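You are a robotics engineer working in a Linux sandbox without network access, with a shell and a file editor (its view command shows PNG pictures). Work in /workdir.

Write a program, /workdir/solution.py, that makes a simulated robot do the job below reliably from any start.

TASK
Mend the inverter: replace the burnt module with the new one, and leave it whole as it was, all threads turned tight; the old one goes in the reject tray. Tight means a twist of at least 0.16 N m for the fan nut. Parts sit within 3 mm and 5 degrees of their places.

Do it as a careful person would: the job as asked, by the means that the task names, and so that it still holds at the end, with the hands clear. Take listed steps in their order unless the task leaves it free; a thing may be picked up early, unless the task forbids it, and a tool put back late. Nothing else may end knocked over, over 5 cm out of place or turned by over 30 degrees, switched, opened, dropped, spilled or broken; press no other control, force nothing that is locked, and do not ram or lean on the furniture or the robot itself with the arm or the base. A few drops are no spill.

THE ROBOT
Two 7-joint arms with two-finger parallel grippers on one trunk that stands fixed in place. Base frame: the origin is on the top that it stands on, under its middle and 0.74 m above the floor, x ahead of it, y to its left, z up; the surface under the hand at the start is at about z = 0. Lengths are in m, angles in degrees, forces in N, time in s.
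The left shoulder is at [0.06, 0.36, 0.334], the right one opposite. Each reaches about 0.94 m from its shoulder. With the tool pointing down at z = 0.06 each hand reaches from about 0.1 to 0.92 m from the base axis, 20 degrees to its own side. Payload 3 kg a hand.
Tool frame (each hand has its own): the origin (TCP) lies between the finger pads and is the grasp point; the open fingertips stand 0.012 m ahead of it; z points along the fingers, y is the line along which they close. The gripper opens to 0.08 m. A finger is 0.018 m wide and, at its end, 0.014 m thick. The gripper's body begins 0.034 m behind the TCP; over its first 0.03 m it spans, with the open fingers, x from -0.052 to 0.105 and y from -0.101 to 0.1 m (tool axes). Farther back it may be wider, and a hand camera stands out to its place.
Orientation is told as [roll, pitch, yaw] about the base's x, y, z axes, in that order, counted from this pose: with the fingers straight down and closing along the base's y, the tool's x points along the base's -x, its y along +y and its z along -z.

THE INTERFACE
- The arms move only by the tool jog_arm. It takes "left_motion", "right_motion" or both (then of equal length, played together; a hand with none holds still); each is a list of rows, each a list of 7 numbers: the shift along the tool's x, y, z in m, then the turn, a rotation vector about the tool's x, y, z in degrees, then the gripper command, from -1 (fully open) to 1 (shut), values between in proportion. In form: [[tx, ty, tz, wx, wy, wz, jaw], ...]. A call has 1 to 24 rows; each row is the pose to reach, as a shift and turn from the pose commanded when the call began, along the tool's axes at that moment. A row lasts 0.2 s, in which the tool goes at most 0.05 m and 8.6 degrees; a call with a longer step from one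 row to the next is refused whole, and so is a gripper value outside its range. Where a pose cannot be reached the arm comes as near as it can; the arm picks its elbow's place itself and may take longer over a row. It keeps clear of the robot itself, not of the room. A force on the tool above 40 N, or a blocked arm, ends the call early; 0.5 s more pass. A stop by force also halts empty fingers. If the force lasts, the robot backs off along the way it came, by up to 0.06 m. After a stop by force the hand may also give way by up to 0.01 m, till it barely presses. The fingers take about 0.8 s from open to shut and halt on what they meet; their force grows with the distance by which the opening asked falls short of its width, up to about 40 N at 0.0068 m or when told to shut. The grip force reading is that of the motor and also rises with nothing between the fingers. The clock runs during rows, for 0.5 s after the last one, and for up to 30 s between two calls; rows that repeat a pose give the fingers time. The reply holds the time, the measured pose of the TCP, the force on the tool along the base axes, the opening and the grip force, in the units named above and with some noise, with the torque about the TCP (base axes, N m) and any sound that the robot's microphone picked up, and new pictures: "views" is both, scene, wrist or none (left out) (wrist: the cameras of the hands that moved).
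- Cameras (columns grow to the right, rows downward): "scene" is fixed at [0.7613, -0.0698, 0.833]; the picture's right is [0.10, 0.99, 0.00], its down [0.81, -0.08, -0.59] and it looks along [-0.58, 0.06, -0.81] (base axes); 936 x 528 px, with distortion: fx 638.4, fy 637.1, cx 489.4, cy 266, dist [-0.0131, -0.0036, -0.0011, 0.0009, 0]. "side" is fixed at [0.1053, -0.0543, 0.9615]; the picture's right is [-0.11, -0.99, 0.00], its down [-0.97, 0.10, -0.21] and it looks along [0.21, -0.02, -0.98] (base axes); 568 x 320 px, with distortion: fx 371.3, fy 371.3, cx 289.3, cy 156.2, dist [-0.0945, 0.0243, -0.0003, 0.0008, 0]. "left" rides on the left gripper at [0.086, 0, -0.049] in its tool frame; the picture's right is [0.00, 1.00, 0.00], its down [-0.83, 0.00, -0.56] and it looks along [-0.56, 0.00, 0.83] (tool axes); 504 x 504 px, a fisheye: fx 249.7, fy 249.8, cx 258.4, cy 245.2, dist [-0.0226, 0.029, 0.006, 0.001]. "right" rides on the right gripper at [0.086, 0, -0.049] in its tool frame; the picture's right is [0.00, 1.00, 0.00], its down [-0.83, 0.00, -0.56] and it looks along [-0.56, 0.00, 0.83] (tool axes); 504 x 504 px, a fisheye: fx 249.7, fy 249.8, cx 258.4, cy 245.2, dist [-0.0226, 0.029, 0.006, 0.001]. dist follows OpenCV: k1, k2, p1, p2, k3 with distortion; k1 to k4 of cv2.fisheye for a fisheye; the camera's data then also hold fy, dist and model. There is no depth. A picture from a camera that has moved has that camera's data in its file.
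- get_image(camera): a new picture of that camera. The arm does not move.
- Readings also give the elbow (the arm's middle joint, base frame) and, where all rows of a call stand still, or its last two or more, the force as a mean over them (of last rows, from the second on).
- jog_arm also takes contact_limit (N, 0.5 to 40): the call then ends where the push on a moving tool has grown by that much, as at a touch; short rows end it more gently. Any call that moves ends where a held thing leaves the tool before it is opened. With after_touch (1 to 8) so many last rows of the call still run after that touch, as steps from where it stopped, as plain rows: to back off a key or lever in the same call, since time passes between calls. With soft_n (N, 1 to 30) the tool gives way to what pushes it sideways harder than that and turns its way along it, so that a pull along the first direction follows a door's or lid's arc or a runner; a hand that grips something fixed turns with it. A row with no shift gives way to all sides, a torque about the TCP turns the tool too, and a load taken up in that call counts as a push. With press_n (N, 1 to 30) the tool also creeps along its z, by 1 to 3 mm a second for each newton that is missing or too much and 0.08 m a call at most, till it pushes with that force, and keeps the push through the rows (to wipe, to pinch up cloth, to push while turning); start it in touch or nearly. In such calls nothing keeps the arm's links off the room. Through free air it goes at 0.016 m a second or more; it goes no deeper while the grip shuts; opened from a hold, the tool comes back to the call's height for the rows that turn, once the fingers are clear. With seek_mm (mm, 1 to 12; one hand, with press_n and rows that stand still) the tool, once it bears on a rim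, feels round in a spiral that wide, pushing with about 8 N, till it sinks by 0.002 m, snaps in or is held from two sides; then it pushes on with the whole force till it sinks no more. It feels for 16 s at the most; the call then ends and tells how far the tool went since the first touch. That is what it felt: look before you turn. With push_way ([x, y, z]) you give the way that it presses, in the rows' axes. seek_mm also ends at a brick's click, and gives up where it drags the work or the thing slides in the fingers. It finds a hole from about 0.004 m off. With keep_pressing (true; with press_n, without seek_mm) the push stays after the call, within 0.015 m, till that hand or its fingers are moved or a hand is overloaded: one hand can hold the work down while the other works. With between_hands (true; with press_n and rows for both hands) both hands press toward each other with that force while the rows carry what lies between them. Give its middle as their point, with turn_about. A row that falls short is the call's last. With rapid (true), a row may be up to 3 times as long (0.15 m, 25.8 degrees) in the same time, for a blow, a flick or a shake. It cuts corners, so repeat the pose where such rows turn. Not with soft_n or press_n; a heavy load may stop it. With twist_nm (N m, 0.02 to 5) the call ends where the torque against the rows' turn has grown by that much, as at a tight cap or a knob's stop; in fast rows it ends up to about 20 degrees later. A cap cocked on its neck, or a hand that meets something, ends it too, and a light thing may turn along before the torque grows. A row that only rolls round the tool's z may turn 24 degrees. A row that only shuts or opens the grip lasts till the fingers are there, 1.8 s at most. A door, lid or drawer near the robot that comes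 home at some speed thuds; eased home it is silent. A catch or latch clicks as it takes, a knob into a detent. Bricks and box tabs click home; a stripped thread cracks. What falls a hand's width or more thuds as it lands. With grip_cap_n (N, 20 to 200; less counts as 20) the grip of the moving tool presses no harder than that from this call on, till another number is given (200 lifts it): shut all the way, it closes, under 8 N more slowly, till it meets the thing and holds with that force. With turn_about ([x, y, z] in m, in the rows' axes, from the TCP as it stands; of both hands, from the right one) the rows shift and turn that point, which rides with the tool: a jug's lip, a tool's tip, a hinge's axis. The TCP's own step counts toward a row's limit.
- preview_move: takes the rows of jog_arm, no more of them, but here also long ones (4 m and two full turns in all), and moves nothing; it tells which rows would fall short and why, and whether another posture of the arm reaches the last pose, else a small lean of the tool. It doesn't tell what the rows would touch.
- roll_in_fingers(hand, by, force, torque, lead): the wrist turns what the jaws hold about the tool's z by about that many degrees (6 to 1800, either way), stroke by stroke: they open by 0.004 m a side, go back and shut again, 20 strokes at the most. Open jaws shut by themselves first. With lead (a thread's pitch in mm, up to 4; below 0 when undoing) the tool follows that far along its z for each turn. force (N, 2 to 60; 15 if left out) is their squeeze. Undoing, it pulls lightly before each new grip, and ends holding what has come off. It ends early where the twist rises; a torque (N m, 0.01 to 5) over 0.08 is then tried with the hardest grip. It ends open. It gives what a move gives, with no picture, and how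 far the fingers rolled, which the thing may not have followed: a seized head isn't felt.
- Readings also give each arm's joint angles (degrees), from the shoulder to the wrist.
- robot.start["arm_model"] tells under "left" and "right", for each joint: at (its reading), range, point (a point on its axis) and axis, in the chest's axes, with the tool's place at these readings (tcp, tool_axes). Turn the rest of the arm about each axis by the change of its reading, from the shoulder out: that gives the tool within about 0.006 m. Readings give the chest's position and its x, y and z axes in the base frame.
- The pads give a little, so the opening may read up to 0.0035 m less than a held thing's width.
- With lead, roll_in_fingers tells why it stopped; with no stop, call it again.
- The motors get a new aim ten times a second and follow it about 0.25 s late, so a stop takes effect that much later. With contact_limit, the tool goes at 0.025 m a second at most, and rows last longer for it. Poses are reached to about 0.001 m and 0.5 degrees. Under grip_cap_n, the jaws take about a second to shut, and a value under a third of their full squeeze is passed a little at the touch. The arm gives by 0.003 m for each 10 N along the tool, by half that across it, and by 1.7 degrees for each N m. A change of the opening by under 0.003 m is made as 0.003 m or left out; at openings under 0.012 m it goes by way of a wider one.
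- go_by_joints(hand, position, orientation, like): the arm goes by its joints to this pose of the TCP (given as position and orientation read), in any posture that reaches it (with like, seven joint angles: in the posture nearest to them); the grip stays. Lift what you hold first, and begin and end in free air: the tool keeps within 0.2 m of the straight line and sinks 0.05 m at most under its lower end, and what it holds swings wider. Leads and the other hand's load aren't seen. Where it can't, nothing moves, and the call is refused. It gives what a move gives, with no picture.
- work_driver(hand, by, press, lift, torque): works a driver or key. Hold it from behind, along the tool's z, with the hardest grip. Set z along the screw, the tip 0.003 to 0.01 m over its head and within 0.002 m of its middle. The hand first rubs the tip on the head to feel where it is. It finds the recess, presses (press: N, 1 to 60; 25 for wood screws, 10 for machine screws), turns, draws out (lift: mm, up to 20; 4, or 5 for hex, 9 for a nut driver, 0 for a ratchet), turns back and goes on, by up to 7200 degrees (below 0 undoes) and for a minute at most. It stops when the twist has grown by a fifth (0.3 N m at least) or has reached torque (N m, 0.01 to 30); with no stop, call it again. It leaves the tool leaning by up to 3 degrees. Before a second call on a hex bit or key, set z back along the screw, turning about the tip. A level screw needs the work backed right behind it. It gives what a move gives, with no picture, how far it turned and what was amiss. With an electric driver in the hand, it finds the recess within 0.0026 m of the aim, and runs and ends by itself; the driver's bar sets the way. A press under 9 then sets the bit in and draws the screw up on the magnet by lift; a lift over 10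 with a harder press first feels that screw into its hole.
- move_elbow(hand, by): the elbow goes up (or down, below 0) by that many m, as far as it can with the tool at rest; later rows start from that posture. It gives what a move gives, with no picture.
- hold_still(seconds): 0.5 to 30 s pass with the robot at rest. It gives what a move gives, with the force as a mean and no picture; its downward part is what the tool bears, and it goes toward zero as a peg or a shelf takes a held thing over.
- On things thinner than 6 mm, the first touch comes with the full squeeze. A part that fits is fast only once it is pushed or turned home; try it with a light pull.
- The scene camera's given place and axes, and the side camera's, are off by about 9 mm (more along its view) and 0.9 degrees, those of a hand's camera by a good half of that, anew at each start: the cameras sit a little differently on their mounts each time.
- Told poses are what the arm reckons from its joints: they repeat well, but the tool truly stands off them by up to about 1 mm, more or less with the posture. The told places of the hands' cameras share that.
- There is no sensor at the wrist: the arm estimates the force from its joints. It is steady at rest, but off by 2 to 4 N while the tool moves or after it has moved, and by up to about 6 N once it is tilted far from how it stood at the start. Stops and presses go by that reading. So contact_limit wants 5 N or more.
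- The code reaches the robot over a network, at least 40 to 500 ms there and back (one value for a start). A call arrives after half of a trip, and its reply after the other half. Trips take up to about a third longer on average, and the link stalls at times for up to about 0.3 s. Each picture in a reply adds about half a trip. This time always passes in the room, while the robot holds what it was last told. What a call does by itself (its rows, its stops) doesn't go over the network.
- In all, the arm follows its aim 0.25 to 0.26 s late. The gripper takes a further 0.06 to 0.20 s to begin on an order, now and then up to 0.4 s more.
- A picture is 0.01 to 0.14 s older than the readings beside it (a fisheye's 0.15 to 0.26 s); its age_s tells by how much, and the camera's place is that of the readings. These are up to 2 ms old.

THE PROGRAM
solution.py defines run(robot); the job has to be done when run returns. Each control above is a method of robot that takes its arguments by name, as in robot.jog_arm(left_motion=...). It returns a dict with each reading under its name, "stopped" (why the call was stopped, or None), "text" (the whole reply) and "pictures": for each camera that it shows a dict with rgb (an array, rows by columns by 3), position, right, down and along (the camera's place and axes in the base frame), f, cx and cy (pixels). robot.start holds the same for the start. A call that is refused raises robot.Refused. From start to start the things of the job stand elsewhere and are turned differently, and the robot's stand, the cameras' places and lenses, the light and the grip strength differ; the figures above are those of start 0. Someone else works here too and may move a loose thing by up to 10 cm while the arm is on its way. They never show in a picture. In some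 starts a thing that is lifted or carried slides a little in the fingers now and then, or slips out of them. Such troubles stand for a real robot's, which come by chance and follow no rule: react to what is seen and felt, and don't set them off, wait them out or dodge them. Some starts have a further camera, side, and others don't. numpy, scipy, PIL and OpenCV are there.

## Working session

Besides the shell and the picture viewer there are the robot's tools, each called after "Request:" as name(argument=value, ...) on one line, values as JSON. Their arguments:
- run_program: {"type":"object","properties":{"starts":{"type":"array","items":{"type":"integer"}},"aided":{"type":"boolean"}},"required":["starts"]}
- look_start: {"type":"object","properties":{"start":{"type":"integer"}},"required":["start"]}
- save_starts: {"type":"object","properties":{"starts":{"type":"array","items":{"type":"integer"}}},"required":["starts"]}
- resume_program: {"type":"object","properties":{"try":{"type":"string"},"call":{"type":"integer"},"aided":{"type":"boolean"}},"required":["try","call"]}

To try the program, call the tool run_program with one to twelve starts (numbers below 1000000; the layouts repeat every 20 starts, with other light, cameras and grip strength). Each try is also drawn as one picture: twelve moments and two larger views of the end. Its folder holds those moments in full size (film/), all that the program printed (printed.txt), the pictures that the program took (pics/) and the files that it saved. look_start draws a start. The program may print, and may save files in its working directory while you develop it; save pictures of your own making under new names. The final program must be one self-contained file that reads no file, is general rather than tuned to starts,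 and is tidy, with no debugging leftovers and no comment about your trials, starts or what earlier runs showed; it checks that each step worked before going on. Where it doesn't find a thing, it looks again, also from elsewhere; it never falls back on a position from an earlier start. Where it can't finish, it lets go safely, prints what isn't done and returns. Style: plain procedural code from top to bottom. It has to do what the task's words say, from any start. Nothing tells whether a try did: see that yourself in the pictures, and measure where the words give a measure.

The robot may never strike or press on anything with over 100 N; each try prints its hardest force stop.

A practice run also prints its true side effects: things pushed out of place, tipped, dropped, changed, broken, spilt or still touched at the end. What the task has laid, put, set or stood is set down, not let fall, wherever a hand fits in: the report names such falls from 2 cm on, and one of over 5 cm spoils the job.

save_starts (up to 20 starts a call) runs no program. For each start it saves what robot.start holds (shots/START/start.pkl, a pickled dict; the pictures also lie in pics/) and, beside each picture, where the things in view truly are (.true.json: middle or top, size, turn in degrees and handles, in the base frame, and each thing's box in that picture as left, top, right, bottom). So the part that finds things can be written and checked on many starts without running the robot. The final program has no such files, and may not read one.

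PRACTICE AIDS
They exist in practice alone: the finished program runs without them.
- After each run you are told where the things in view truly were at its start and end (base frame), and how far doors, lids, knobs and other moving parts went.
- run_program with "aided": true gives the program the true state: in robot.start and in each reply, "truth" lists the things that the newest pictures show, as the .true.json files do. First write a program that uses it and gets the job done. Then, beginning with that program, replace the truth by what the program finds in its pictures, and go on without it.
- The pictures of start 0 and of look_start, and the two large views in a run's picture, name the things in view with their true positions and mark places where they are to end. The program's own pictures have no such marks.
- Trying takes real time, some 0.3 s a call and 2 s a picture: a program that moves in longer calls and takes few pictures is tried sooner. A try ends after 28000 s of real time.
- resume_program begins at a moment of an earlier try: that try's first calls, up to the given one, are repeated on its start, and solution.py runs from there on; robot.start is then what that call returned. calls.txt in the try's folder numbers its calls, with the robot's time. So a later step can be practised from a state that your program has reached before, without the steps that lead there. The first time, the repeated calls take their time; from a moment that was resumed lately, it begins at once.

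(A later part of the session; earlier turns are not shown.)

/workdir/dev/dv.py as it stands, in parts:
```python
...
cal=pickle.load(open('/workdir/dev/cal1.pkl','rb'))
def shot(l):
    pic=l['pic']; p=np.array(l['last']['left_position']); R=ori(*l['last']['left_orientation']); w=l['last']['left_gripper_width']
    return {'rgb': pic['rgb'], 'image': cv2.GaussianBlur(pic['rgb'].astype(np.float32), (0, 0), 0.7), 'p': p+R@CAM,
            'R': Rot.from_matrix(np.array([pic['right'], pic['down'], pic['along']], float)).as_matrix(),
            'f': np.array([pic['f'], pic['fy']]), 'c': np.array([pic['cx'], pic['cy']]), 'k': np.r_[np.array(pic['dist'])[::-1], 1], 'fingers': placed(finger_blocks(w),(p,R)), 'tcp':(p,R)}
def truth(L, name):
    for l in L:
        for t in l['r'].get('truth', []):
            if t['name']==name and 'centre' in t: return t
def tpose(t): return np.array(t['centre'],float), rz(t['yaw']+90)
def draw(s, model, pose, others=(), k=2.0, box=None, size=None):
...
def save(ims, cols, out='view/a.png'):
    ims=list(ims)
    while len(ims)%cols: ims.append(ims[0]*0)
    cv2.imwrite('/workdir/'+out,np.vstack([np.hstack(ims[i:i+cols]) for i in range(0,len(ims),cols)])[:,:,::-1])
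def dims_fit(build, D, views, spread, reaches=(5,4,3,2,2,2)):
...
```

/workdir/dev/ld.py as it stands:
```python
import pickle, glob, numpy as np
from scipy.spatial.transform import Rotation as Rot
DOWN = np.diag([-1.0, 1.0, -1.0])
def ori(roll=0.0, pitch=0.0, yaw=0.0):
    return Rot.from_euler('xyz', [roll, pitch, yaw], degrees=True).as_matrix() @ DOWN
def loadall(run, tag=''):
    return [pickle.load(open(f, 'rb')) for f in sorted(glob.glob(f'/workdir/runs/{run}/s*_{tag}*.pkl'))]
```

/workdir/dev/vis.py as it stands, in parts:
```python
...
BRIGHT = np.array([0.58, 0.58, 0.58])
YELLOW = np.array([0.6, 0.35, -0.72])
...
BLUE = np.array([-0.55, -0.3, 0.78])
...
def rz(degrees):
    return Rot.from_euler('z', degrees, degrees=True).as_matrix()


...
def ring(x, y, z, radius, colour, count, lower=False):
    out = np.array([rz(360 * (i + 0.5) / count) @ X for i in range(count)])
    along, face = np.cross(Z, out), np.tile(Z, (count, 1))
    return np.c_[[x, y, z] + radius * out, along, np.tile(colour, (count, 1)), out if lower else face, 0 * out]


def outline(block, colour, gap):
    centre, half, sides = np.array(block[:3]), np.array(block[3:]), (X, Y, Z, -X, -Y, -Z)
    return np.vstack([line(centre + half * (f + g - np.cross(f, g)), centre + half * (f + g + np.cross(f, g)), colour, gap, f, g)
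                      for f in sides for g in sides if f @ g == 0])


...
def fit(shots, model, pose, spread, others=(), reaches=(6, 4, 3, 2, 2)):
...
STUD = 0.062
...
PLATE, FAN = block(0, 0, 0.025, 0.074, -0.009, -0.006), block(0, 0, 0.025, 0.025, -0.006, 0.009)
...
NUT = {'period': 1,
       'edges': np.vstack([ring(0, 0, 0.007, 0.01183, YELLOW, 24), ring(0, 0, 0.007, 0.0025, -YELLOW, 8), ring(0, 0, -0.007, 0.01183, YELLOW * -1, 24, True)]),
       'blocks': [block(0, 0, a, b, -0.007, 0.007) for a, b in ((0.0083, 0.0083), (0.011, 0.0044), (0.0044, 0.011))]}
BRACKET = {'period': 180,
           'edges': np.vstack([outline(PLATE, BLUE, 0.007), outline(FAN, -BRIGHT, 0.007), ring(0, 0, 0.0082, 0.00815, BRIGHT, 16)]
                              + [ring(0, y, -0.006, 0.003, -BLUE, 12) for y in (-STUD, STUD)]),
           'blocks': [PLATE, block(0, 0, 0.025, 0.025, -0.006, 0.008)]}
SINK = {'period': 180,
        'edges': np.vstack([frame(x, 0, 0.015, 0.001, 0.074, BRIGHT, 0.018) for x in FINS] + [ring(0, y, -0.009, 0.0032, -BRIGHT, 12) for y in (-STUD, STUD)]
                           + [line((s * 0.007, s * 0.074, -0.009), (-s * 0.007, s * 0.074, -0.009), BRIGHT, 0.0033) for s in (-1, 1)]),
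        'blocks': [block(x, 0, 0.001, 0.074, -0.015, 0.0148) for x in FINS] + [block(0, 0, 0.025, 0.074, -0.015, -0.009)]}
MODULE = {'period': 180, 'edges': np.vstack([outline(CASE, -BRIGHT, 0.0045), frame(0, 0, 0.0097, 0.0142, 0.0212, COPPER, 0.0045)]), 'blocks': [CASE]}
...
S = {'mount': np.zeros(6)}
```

```bash
cd /workdir; cat > /tmp/tab.py <<'E'
import json,glob,numpy as np,pickle
for s in range(20):
    T={}
    for f in glob.glob(f'/workdir/shots/{s}/pics/*.true.json'):
        j=json.load(open(f))
        j=j if isinstance(j,list) else j.get('things',j)
        for t in j:
            if 'centre' in t: T.setdefault(t['name'],t)
    d=pickle.load(open(f'/workdir/shots/{s}/start.pkl','rb'))
    g=lambda n: (np.round(T[n]['centre'],3).tolist(),T[n].get('yaw'),T[n].get('tilt')) if n in T else None
    print(s,g('fan bracket')[0][:2] if g('fan bracket') else None,'new',g('new module'),'L',d['left_position'],'R',d['right_position'],list(d['pictures']))
print(T.keys())
print(d.keys())
print(d['arm_model']['left'])
E
python3 /tmp/tab.py
```

```text
0 [0.304, 0.045] new ([0.272, -0.096, 0.021], -20.0, 8) L [0.5222, 0.1869, 0.2965] R [0.5526, -0.2366, 0.3495] ['scene', 'right', 'left', 'side']
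1 [0.354, -0.055] new ([0.251, -0.041, 0.018], 100.0, 0) L [0.5697, 0.1355, 0.2645] R [0.4759, -0.3549, 0.37] ['scene', 'right', 'left', 'side']
2 [0.254, 0.045] new ([0.113, -0.096, 0.015], 163.0, 12) L [0.6037, 0.2751, 0.3335] R [0.5764, -0.3268, 0.3256] ['scene', 'right', 'left', 'side']
3 [0.304, 0.045] new ([0.192, -0.002, 0.018], -178.0, 0) L [0.6002, 0.2295, 0.3209] R [0.5128, -0.2755, 0.3554] ['scene', 'right', 'left', 'side']
4 [0.304, 0.045] new ([0.184, -0.022, 0.018], -138.0, 0) L [0.4696, 0.2218, 0.3625] R [0.6022, -0.3242, 0.2885] ['scene', 'right', 'left', 'side']
5 [0.354, -0.005] new ([0.237, -0.041, 0.018], 45.0, 0) L [0.5817, 0.1005, 0.3325] R [0.4574, -0.2951, 0.3353] ['scene', 'right', 'left', 'side']
6 [0.254, 0.045] new ([0.149, -0.119, 0.02], 126.0, 5) L [0.5022, 0.1757, 0.2932] R [0.5788, -0.2932, 0.3192] ['scene', 'right', 'left', 'side']
7 [0.354, -0.005] new ([0.212, -0.17, 0.015], 11.0, 11) L [0.5557, 0.0664, 0.3214] R [0.5879, -0.3789, 0.352] ['scene', 'right', 'left', 'side']
8 [0.254, 0.045] new ([0.154, -0.058, 0.018], 178.0, 0) L [0.5801, 0.2008, 0.3392] R [0.483, -0.2223, 0.3711] ['scene', 'right', 'left', 'side']
9 [0.304, 0.045] new ([0.265, -0.099, 0.022], 141.0, 8) L [0.5301, 0.2478, 0.2729] R [0.5928, -0.3337, 0.3043] ['scene', 'right', 'left', 'side']
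10 [0.254, 0.045] new ([0.136, 0.02, 0.018], -119.0, 0) L [0.4997, 0.189, 0.3415] R [0.6151, -0.2802, 0.2969] ['scene', 'right', 'left', 'side']
11 [0.304, 0.045] new ([0.268, -0.118, 0.022], -108.0, 0) L [0.5004, 0.2067, 0.3349] R [0.6066, -0.3286, 0.3228] ['scene', 'right', 'left', 'side']
12 [0.354, 0.045] new ([0.222, -0.141, 0.017], 123.0, 15) L [0.5649, 0.2255, 0.3255] R [0.5631, -0.3376, 0.3373] ['scene', 'right', 'left', 'side']
13 [0.354, 0.045] new ([0.244, -0.077, 0.018], 70.0, 0) L [0.5184, 0.2146, 0.2667] R [0.5384, -0.241, 0.2715] ['scene', 'right', 'left', 'side']
14 [0.304, -0.005] new ([0.167, -0.113, 0.016], 130.0, 13) L [0.5665, 0.0953, 0.3555] R [0.4939, -0.2726, 0.3142] ['scene', 'right', 'left', 'side']
15 [0.304, 0.045] new ([0.183, -0.107, 0.018], -13.0, 0) L [0.524, 0.1552, 0.3423] R [0.4825, -0.2216, 0.3142] ['scene', 'right', 'left', 'side']
16 [0.354, -0.005] new ([0.216, -0.083, 0.015], -89.0, 19) L [0.533, 0.1853, 0.2898] R [0.5057, -0.3179, 0.2684] ['scene', 'right', 'left', 'side']
17 [0.254, -0.055] new ([0.13, -0.222, 0.018], -23.0, 0) L [0.5584, -0.0409, 0.3582] R [0.3903, -0.3899, 0.3173] ['scene', 'right', 'left', 'side']
18 [0.304, -0.005] new ([0.161, -0.208, 0.015], 167.0, 11) L [0.5733, 0.1127, 0.312] R [0.4332, -0.3471, 0.2905] ['scene', 'right', 'left', 'side']
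19 [0.254, -0.005] new ([0.132, -0.163, 0.018], 36.0, 0) L [0.5498, 0.1127, 0.3423] R [0.4632, -0.3671, 0.3464] ['scene', 'right', 'left', 'side']
dict_keys(['finned heat sink', 'fan bracket', 'new module', 'fan nut', 'burnt module', 'inverter leaflet', 'reject tray', 'inverter chassis'])
dict_keys(['stopped', 'text', 'time_s', 'left_position', 'left_orientation', 'left_force', 'left_ft_torque', 'left_gripper_width', 'left_gripper_force', 'left_joint angles', 'left_elbow', 'right_position', 'right_orientation', 'right_force', 'right_ft_torque', 'right_gripper_width', 'right_gripper_force', 'right_joint angles', 'right_elbow', 'chest position', 'chest axes', 'pictures', 'arm_model'])
{'at': [19.99, -0.25, 6.81, 117.29, 0.04, 62.94, 26.77], 'range': [[-164.0, 164.0], [-99.0, 99.0], [-164.0, 164.0], [6.0, 174.0], [-164.0, 164.0], [-33.0, 179.0], [-209.0, 119.0]], 'point': [[0.06, 0.36, 0.0], [0.06, 0.36, 0.0], [0.0587, 0.3605, 0.316], [0.1324, 0.3233, 0.3164], [0.4711, 0.1522, 0.2153], [0.4711, 0.1522, 0.2153], [0.5497, 0.1125, 0.1083]], 'axis': [[0.0, 0.0, -1.0], [0.3418, 0.9398, 0.0], [0.0041, -0.0015, -1.0], [0.4509, 0.8926, 0.0005], [-0.7951, 0.4014, 0.4546], [0.4506, 0.8927, -0.0002], [-0.0003, 0.0003, 1.0]], 'slides': [False, False, False, False, False, False, False], 'tcp': [0.5498, 0.1125, 0.0083], 'tool_axes': [[-1.0, 0.0001, -0.0003], [0.0001, 1.0, -0.0003], [0.0003, -0.0003, -1.0]]}
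```

View /workdir/start0/pics/000_scene.png

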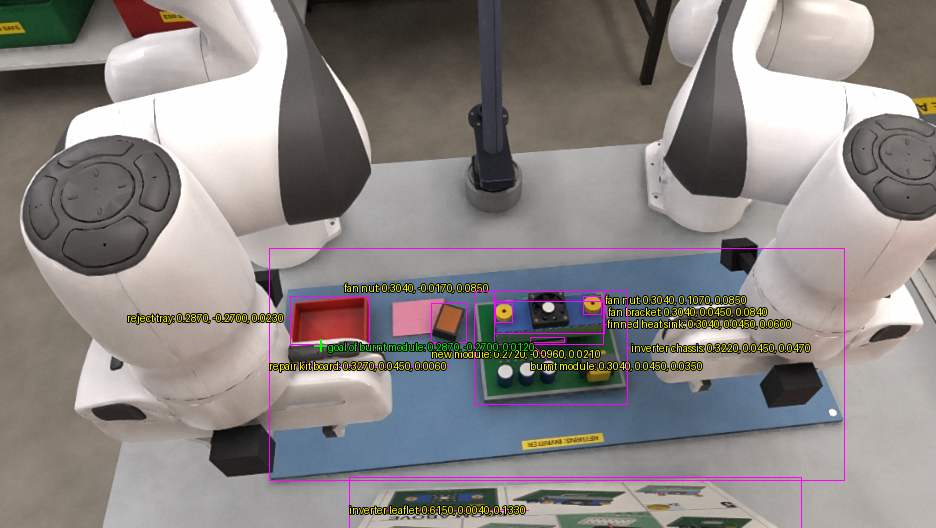

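```bash
cd /workdir; python3 - <<'E'
import sys; sys.path.insert(0,'dev')
from dv import *
ims=[loadall('009_start%d'%st,'over')[0]['pic']['rgb'] for st in (1,2,5,10,12,14,16,17)]
save(ims,4)
E
```

```text
(no output)
```

View /workdir/view/a.png

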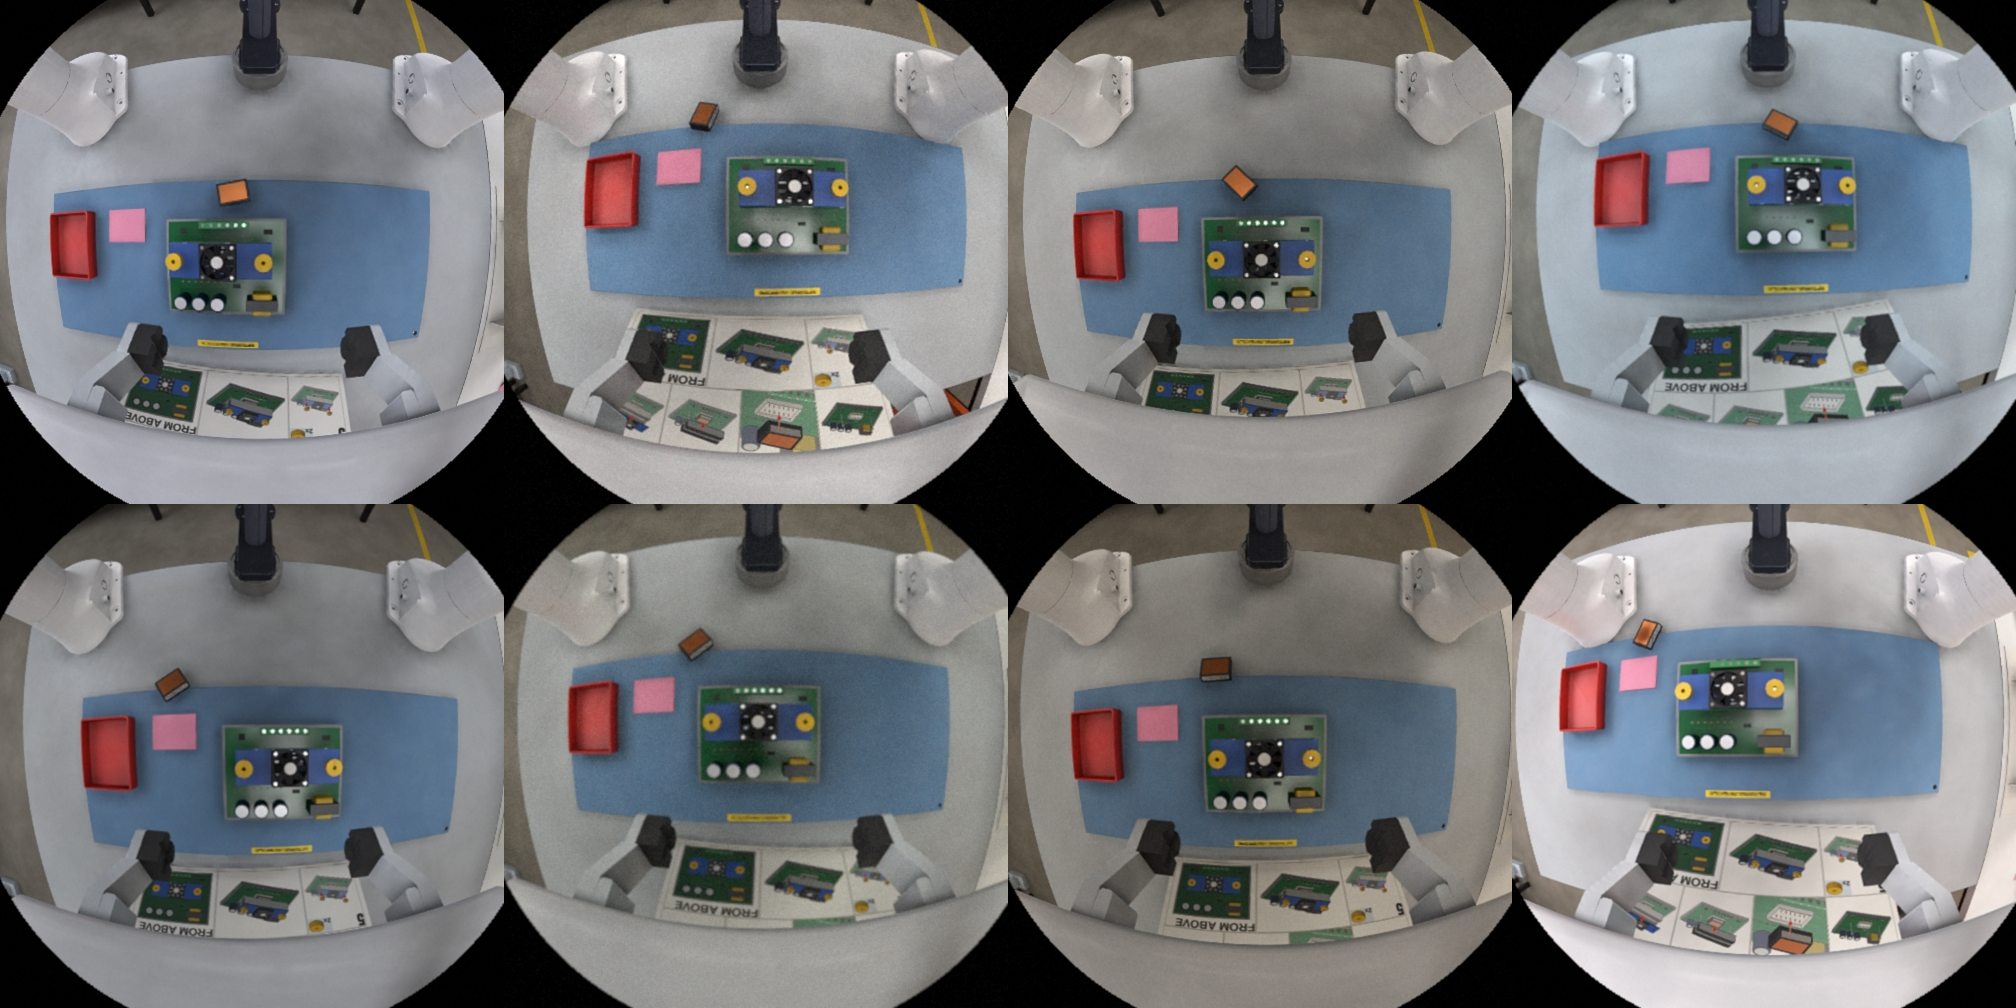

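```bash
cd /workdir; cat > dev/t7.py <<'E'
from dv import *
import time
st=int(sys.argv[1]); S['mount']=cal[st][0]
run='011_start%d'%st
ims=[]
for tag,name,m,size in (('nut.','fan nut',NUT,200),('nutheld','fan nut',NUT,200),('nutmat','fan nut',NUT,200),('bracketheld','fan bracket',BRACKET,504),('bracketmat','fan bracket',BRACKET,504),('sinkon','finned heat sink',SINK,504),('sinkheld','finned heat sink',SINK,504),('sinkmat','finned heat sink',SINK,504),('burnt.','burnt module',MODULE,300),('burntheld','burnt module',MODULE,300)):
    L=[pickle.load(open(f,'rb')) for f in sorted(glob.glob(f'/workdir/runs/{run}/s*_{tag}*pkl'))]
    for l in L[:2]:
        s=shot(l); c=[t for t in l['r']['truth'] if t['name']==name and 'centre' in t]
        if not c: print(tag,'no truth'); continue
        t=min(c,key=lambda t:np.linalg.norm(np.array(t['centre'])-s['tcp'][0])); tp=tpose(t)
        res=[]
        for k in range(4):
            rng=np.random.default_rng(k); p0=(tp[0]+rng.normal(size=3)*[.001,.001,.0005]*(k>0),tp[1]@rz(rng.normal()*(k>0)))
            p,q=fit([s],m,p0,np.array([.003,.003,.002,3,3,3]),reaches=(8,6,4,3,2,2))
            res.append((p,q))
        p,q=res[0]
        print(tag,t['centre'],t.get('tilt'),[((r[0][0]-tp[0])*1e3).round(1).tolist()+[round(r[1],2)] for r in res],Rot.from_matrix(p[1]@tp[1].T).as_rotvec(degrees=True).round(1))
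        ims.append(draw(s,m,p,k=400/size,size=size)[:400,:400])
save(ims,5)
E
python3 dev/t7.py 1
```

```text
nut. [0.354, 0.007, 0.085] 0 [[-0.1, -0.1, 0.3, np.float64(0.7)], [-0.1, 0.1, 0.5, np.float64(0.7)], [-0.1, -0.3, 0.1, np.float64(0.7)], [-0.1, -0.4, -0.0, np.float64(0.72)]] [-0.2  0.4  0. ]
nut. [0.354, 0.007, 0.085] 0 [[-0.2, 0.0, 0.1, np.float64(0.65)], [-0.3, 0.2, -0.0, np.float64(0.65)], [-0.2, 0.1, 0.1, np.float64(0.65)], [0.2, -0.6, 0.7, np.float64(0.65)]] [-0.2  0.2  0. ]
nutheld [0.354, 0.007, 0.118] 0 [[-0.3, -0.2, -0.2, np.float64(0.44)], [-0.1, 0.1, -0.4, np.float64(0.47)], [-0.4, -0.2, -0.2, np.float64(0.47)], [-0.4, -0.4, -0.1, np.float64(0.44)]] [-0.3  0.   0. ]
nutheld [0.354, -0.117, 0.118] 0 [[-0.2, 0.2, -0.3, np.float64(0.5)], [-0.0, 0.4, -0.4, np.float64(0.51)], [-0.4, -0.0, -0.1, np.float64(0.49)], [-0.2, 0.2, -0.3, np.float64(0.5)]] [-0.3 -0.6 -0. ]
nutmat [0.39, 0.275, 0.015] 0 [[-0.4, -0.1, -0.0, np.float64(0.74)], [-0.5, 0.1, 0.2, np.float64(0.74)], [-0.5, -0.2, -0.1, np.float64(0.74)], [-0.5, -0.5, -0.4, np.float64(0.74)]] [ 0.1 -0.  -0. ]
nutmat [0.39, 0.235, 0.015] 0 [[0.1, -0.1, 0.0, np.float64(0.74)], [0.1, 0.2, 0.3, np.float64(0.74)], [0.1, -0.1, 0.0, np.float64(0.74)], [0.1, -0.4, -0.2, np.float64(0.74)]] [-0.1  0.2  0. ]
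bracketheld [0.354, -0.054, 0.131] 0 [[0.3, -0.7, 0.4, np.float64(0.68)], [0.3, -0.7, 0.4, np.float64(0.67)], [0.2, -0.7, 0.4, np.float64(0.68)], [0.3, -0.7, 0.4, np.float64(0.66)]] [-0.1 -0.2  0.2]
bracketheld [0.454, -0.245, 0.026] 0 [[0.4, -0.6, -0.5, np.float64(0.66)], [0.4, -0.5, -0.5, np.float64(0.65)], [0.3, -0.5, -0.5, np.float64(0.66)], [0.4, -0.6, -0.5, np.float64(0.65)]] [-0.1 -0.1  0.2]
bracketmat [0.454, -0.245, 0.017] 0 [[0.3, -0.6, -0.4, np.float64(0.93)], [0.3, -0.6, -0.4, np.float64(0.93)], [0.3, -0.6, -0.4, np.float64(0.93)], [0.3, -0.6, -0.4, np.float64(0.93)]] [-0.   0.   0.2]
bracketmat [0.454, -0.245, 0.017] 0 [[0.3, -0.4, -0.5, np.float64(0.96)], [0.3, -0.4, -0.5, np.float64(0.95)], [0.3, -0.4, -0.5, np.float64(0.96)], [0.3, -0.4, -0.5, np.float64(0.96)]] [0.3 0.5 0.1]
sinkon [0.354, -0.055, 0.06] 0 [[-0.2, 0.3, 0.5, np.float64(0.98)], [-0.2, 0.4, 0.5, np.float64(0.98)], [-0.2, 0.3, 0.5, np.float64(0.98)], [-0.2, 0.3, 0.5, np.float64(0.98)]] [0.3 0.1 0.1]
sinkon [0.354, -0.055, 0.06] 0 [[0.0, 0.6, 0.5, np.float64(0.98)], [0.0, 0.6, 0.5, np.float64(0.98)], [0.0, 0.6, 0.5, np.float64(0.98)], [0.0, 0.6, 0.5, np.float64(0.98)]] [0.2 0.1 0.1]
sinkheld [0.354, -0.055, 0.128] 0 [[-0.6, 0.1, 1.0, np.float64(0.84)], [-0.6, 0.1, 1.0, np.float64(0.85)], [-0.6, 0.1, 1.0, np.float64(0.85)], [1.2, -0.9, -2.6, np.float64(0.32)]] [-0.   0.2  0.1]
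sinkheld [0.381, 0.135, 0.033] 0 [[-0.3, 0.3, 0.3, np.float64(0.95)], [-0.3, 0.3, 0.4, np.float64(0.95)], [-0.3, 0.3, 0.3, np.float64(0.95)], [-0.3, 0.3, 0.3, np.float64(0.94)]] [0.  0.1 0.1]
sinkmat [0.38, 0.135, 0.023] 0 [[0.3, 0.2, 0.3, np.float64(0.99)], [0.3, 0.2, 0.3, np.float64(0.99)], [0.3, 0.2, 0.3, np.float64(0.99)], [0.3, 0.2, 0.3, np.float64(0.99)]] [0.1 0.2 0.1]
sinkmat [0.38, 0.135, 0.023] 0 [[0.6, 0.4, 0.4, np.float64(0.97)], [0.6, 0.4, 0.4, np.float64(0.97)], [0.6, 0.4, 0.3, np.float64(0.97)], [0.6, 0.4, 0.4, np.float64(0.97)]] [0.3 0.1 0.1]
burnt. [0.354, -0.055, 0.035] 0 [[-0.0, -0.5, -0.4, np.float64(0.78)], [-0.0, -0.4, -0.3, np.float64(0.76)], [-0.2, -1.0, -0.3, np.float64(0.96)], [-0.1, -1.1, -0.4, np.float64(0.96)]] [-2.1 -0.8 -0.2]
burnt. [0.354, -0.055, 0.035] 0 [[-0.3, -0.3, -0.0, np.float64(0.66)], [-0.2, 1.9, 0.3, np.float64(0.63)], [-0.3, -0.4, -0.1, np.float64(0.66)], [-0.3, -0.5, -0.3, np.float64(0.66)]] [ 0.2  0.3 -0.2]
burntheld [0.354, -0.054, 0.116] 0 [[-0.1, -1.7, 0.2, np.float64(0.48)], [-0.4, -0.9, -0.8, np.float64(0.5)], [-0.5, -0.8, 0.7, np.float64(0.44)], [0.4, -0.3, 1.8, np.float64(0.44)]] [-10.1  -0.6   0.2]
```

View /workdir/view/a.png

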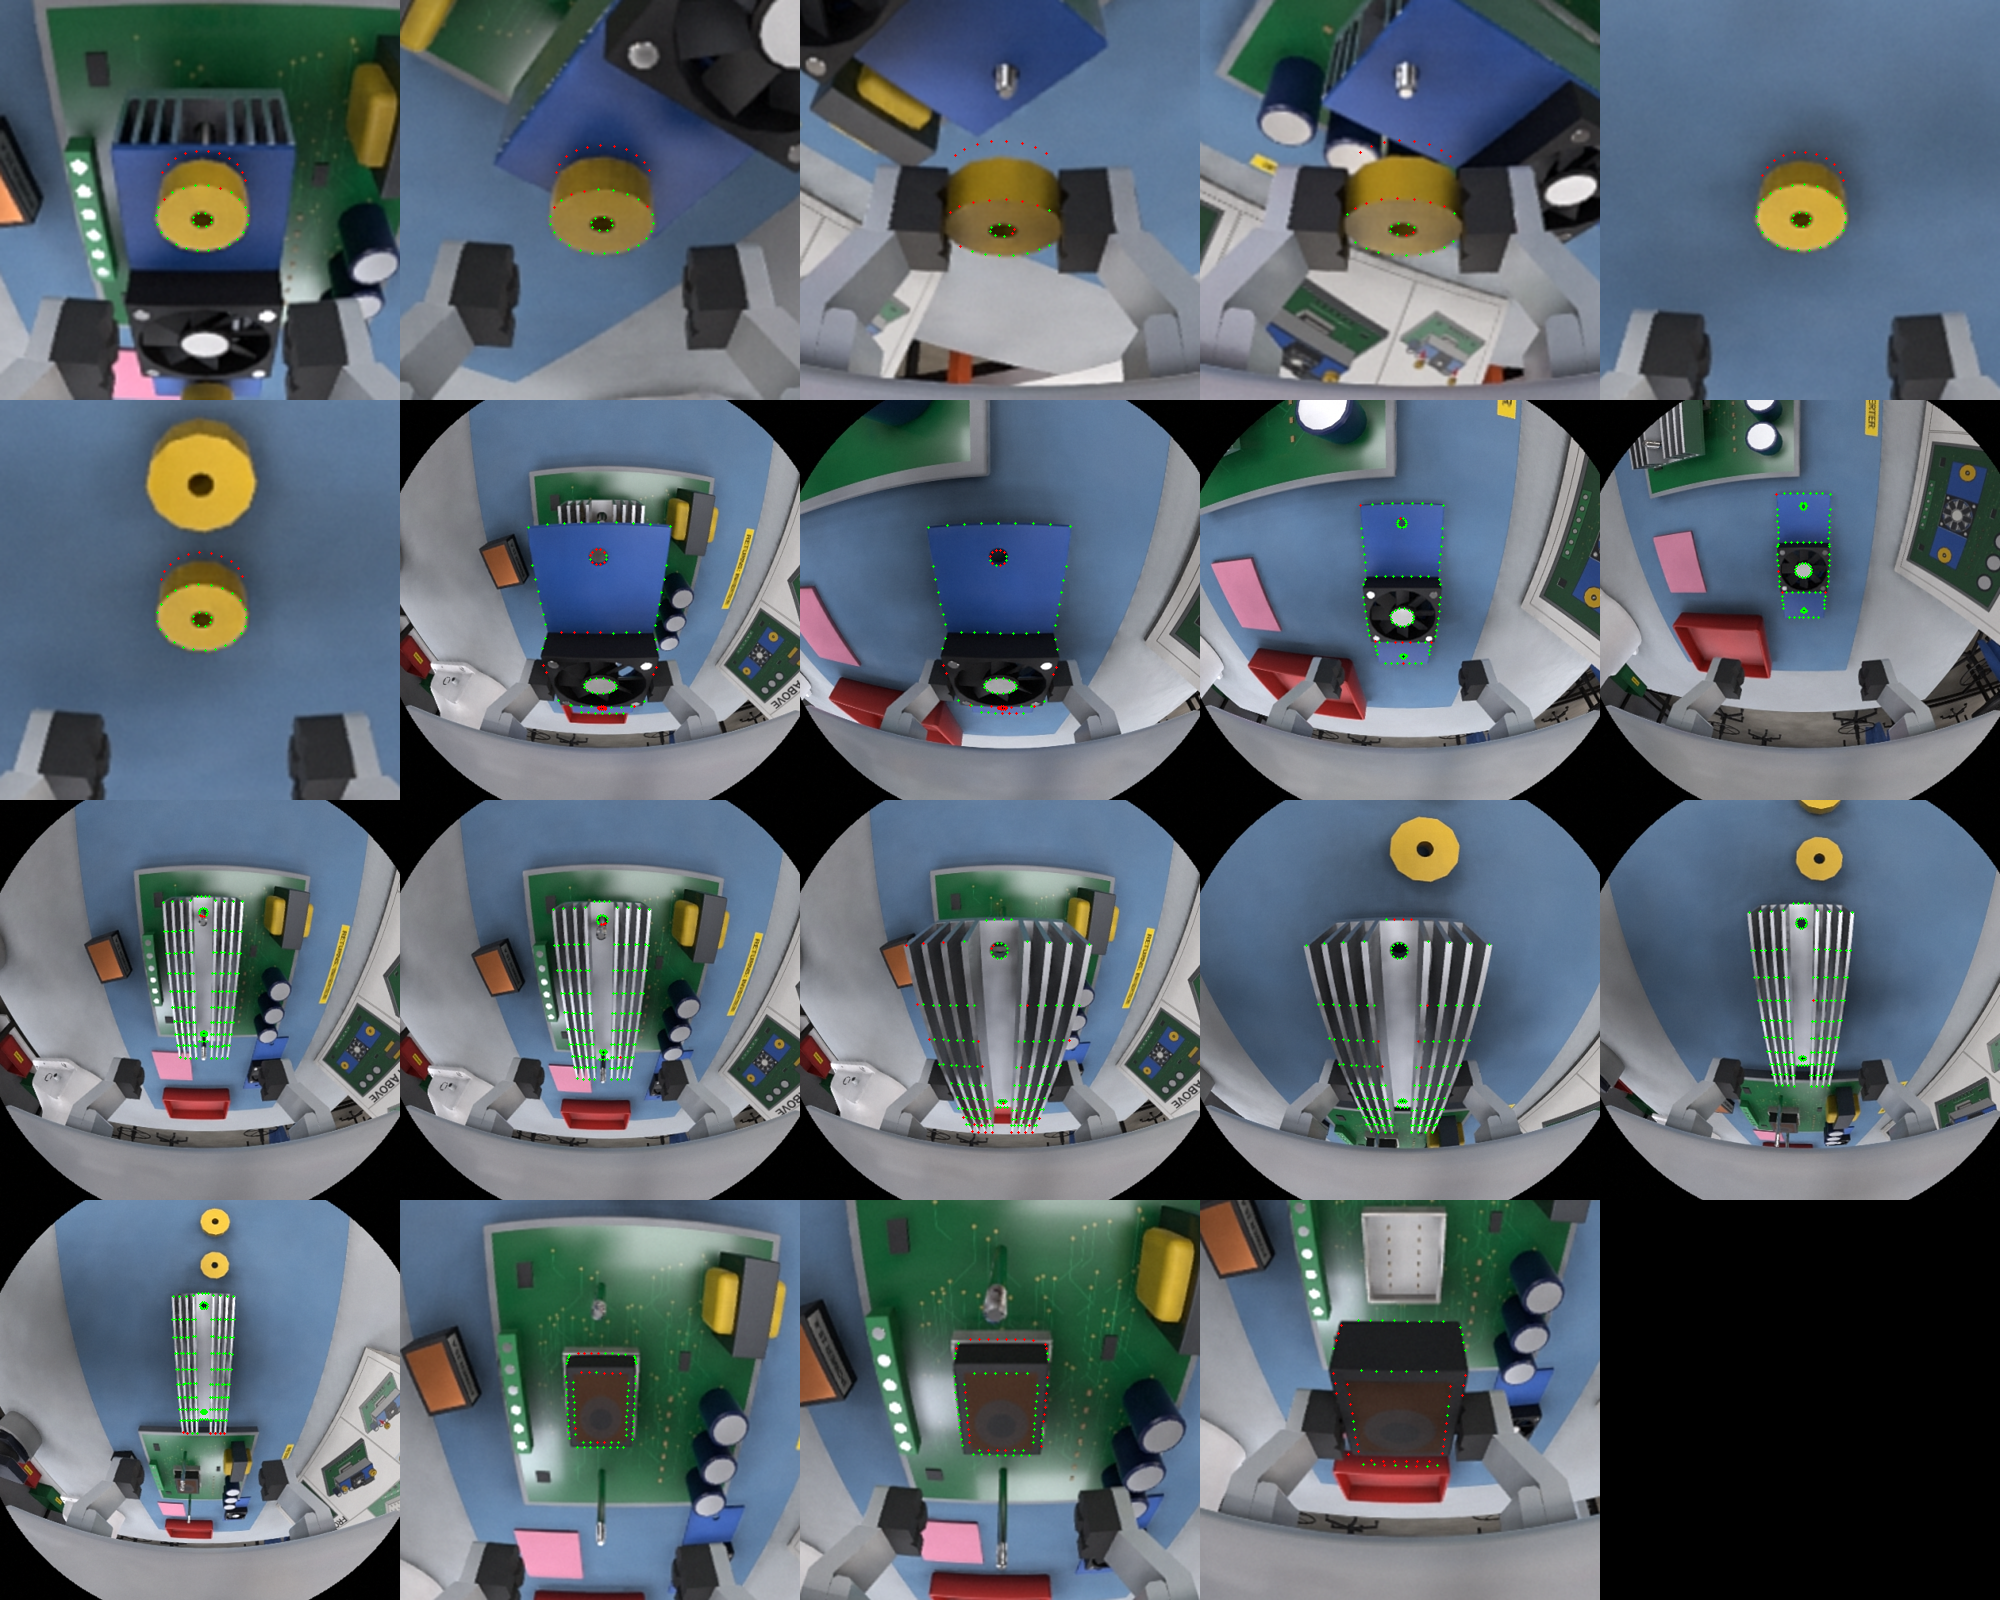

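```bash
cd /workdir; cat > dev/t8.py <<'E'
from dv import *
def build(r,h,lo,rl):
    return {'period':1,'edges': np.vstack([ring(0, 0, 0.007, r, YELLOW, 24), ring(0, 0, 0.007, h, -YELLOW, 8), ring(0, 0, lo, rl, YELLOW, 24, True)]),'blocks':NUT['blocks']}
V=[]
for st in (1,2,5,10,12,14):
  for tag in ('nut.','nutheld','nutmat'):
    for f in sorted(glob.glob(f'/workdir/runs/011_start{st}/s*_{tag}*pkl')):
        l=pickle.load(open(f,'rb')); s=shot(l); c=[t for t in l['r']['truth'] if t['name']=='fan nut' and 'centre' in t]
        t=min(c,key=lambda t:np.linalg.norm(np.array(t['centre'])-s['tcp'][0])); V.append((st,s,tpose(t)))
print(t)
m,poses=dims_fit(build,dict(r=11.83,h=2.5,lo=-4,rl=11.8),V,np.array([.003,.003,.0003,.5,.5,.1]))
ims=[]
for (st,s,_),p in list(zip(V,poses))[::2]:
    S['mount']=cal[st][0]; ims.append(draw(s,m,p,k=2.5,size=130))
save(ims,6)
def buildb(h):
    return {'edges': np.vstack([outline(PLATE, BLUE, 0.007), outline(FAN, -BRIGHT, 0.007), ring(0, 0, 0.0082, 0.00815, BRIGHT, 16)]+ [ring(0, y, -0.006, h, -BLUE, 12) for y in (-STUD, STUD)]),'blocks':BRACKET['blocks']}
V=[]
for st in (1,2,5,10,12,14):
  for tag in ('bracketheld','bracketmat'):
    for l in loadall(f'011_start{st}',tag):
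        V.append((st,shot(l),tpose(truth([l],'fan bracket'))))
dims_fit(buildb,dict(h=3.),V,np.array([.003,.003,.002,2,2,2]))
E
python3 dev/t8.py
```

```text
{'name': 'fan nut', 'centre': [0.39, 0.284, 0.015], 'size': [0.024, 0.024, 0.014], 'yaw': -136.0, 'tilt': 0, 'foot_top_z': [0.008, 0.022]}
{'r': 11.85, 'h': 2.63, 'lo': -3.09, 'rl': 11.66} q [0.93, 0.91, 1.0, 0.84, 0.75, 0.71, 1.0, 1.0, 0.88, 0.95, 1.0, 0.81, 0.63, 0.44, 1.0, 1.0, 0.93, 0.98, 1.0, 0.81, 0.78, 0.77, 1.0, 1.0, 0.91, 1.0, 0.98, 0.79, 0.72, 0.76, 1.0, 1.0, 0.95, 0.98, 1.0, 0.81, 0.74, 0.78, 0.98, 1.0, 0.91, 0.98, 0.98, 0.86, 0.74, 0.79, 1.0, 1.0]
{'h': 2.94} q [0.66, 0.65, 0.91, 0.95, 0.77, 0.8, 0.94, 0.94, 0.72, 0.7, 0.89, 0.94, 0.71, 0.69, 0.94, 0.95, 0.64, 0.63, 0.87, 0.94, 0.68, 0.59, 0.86, 0.91]
```

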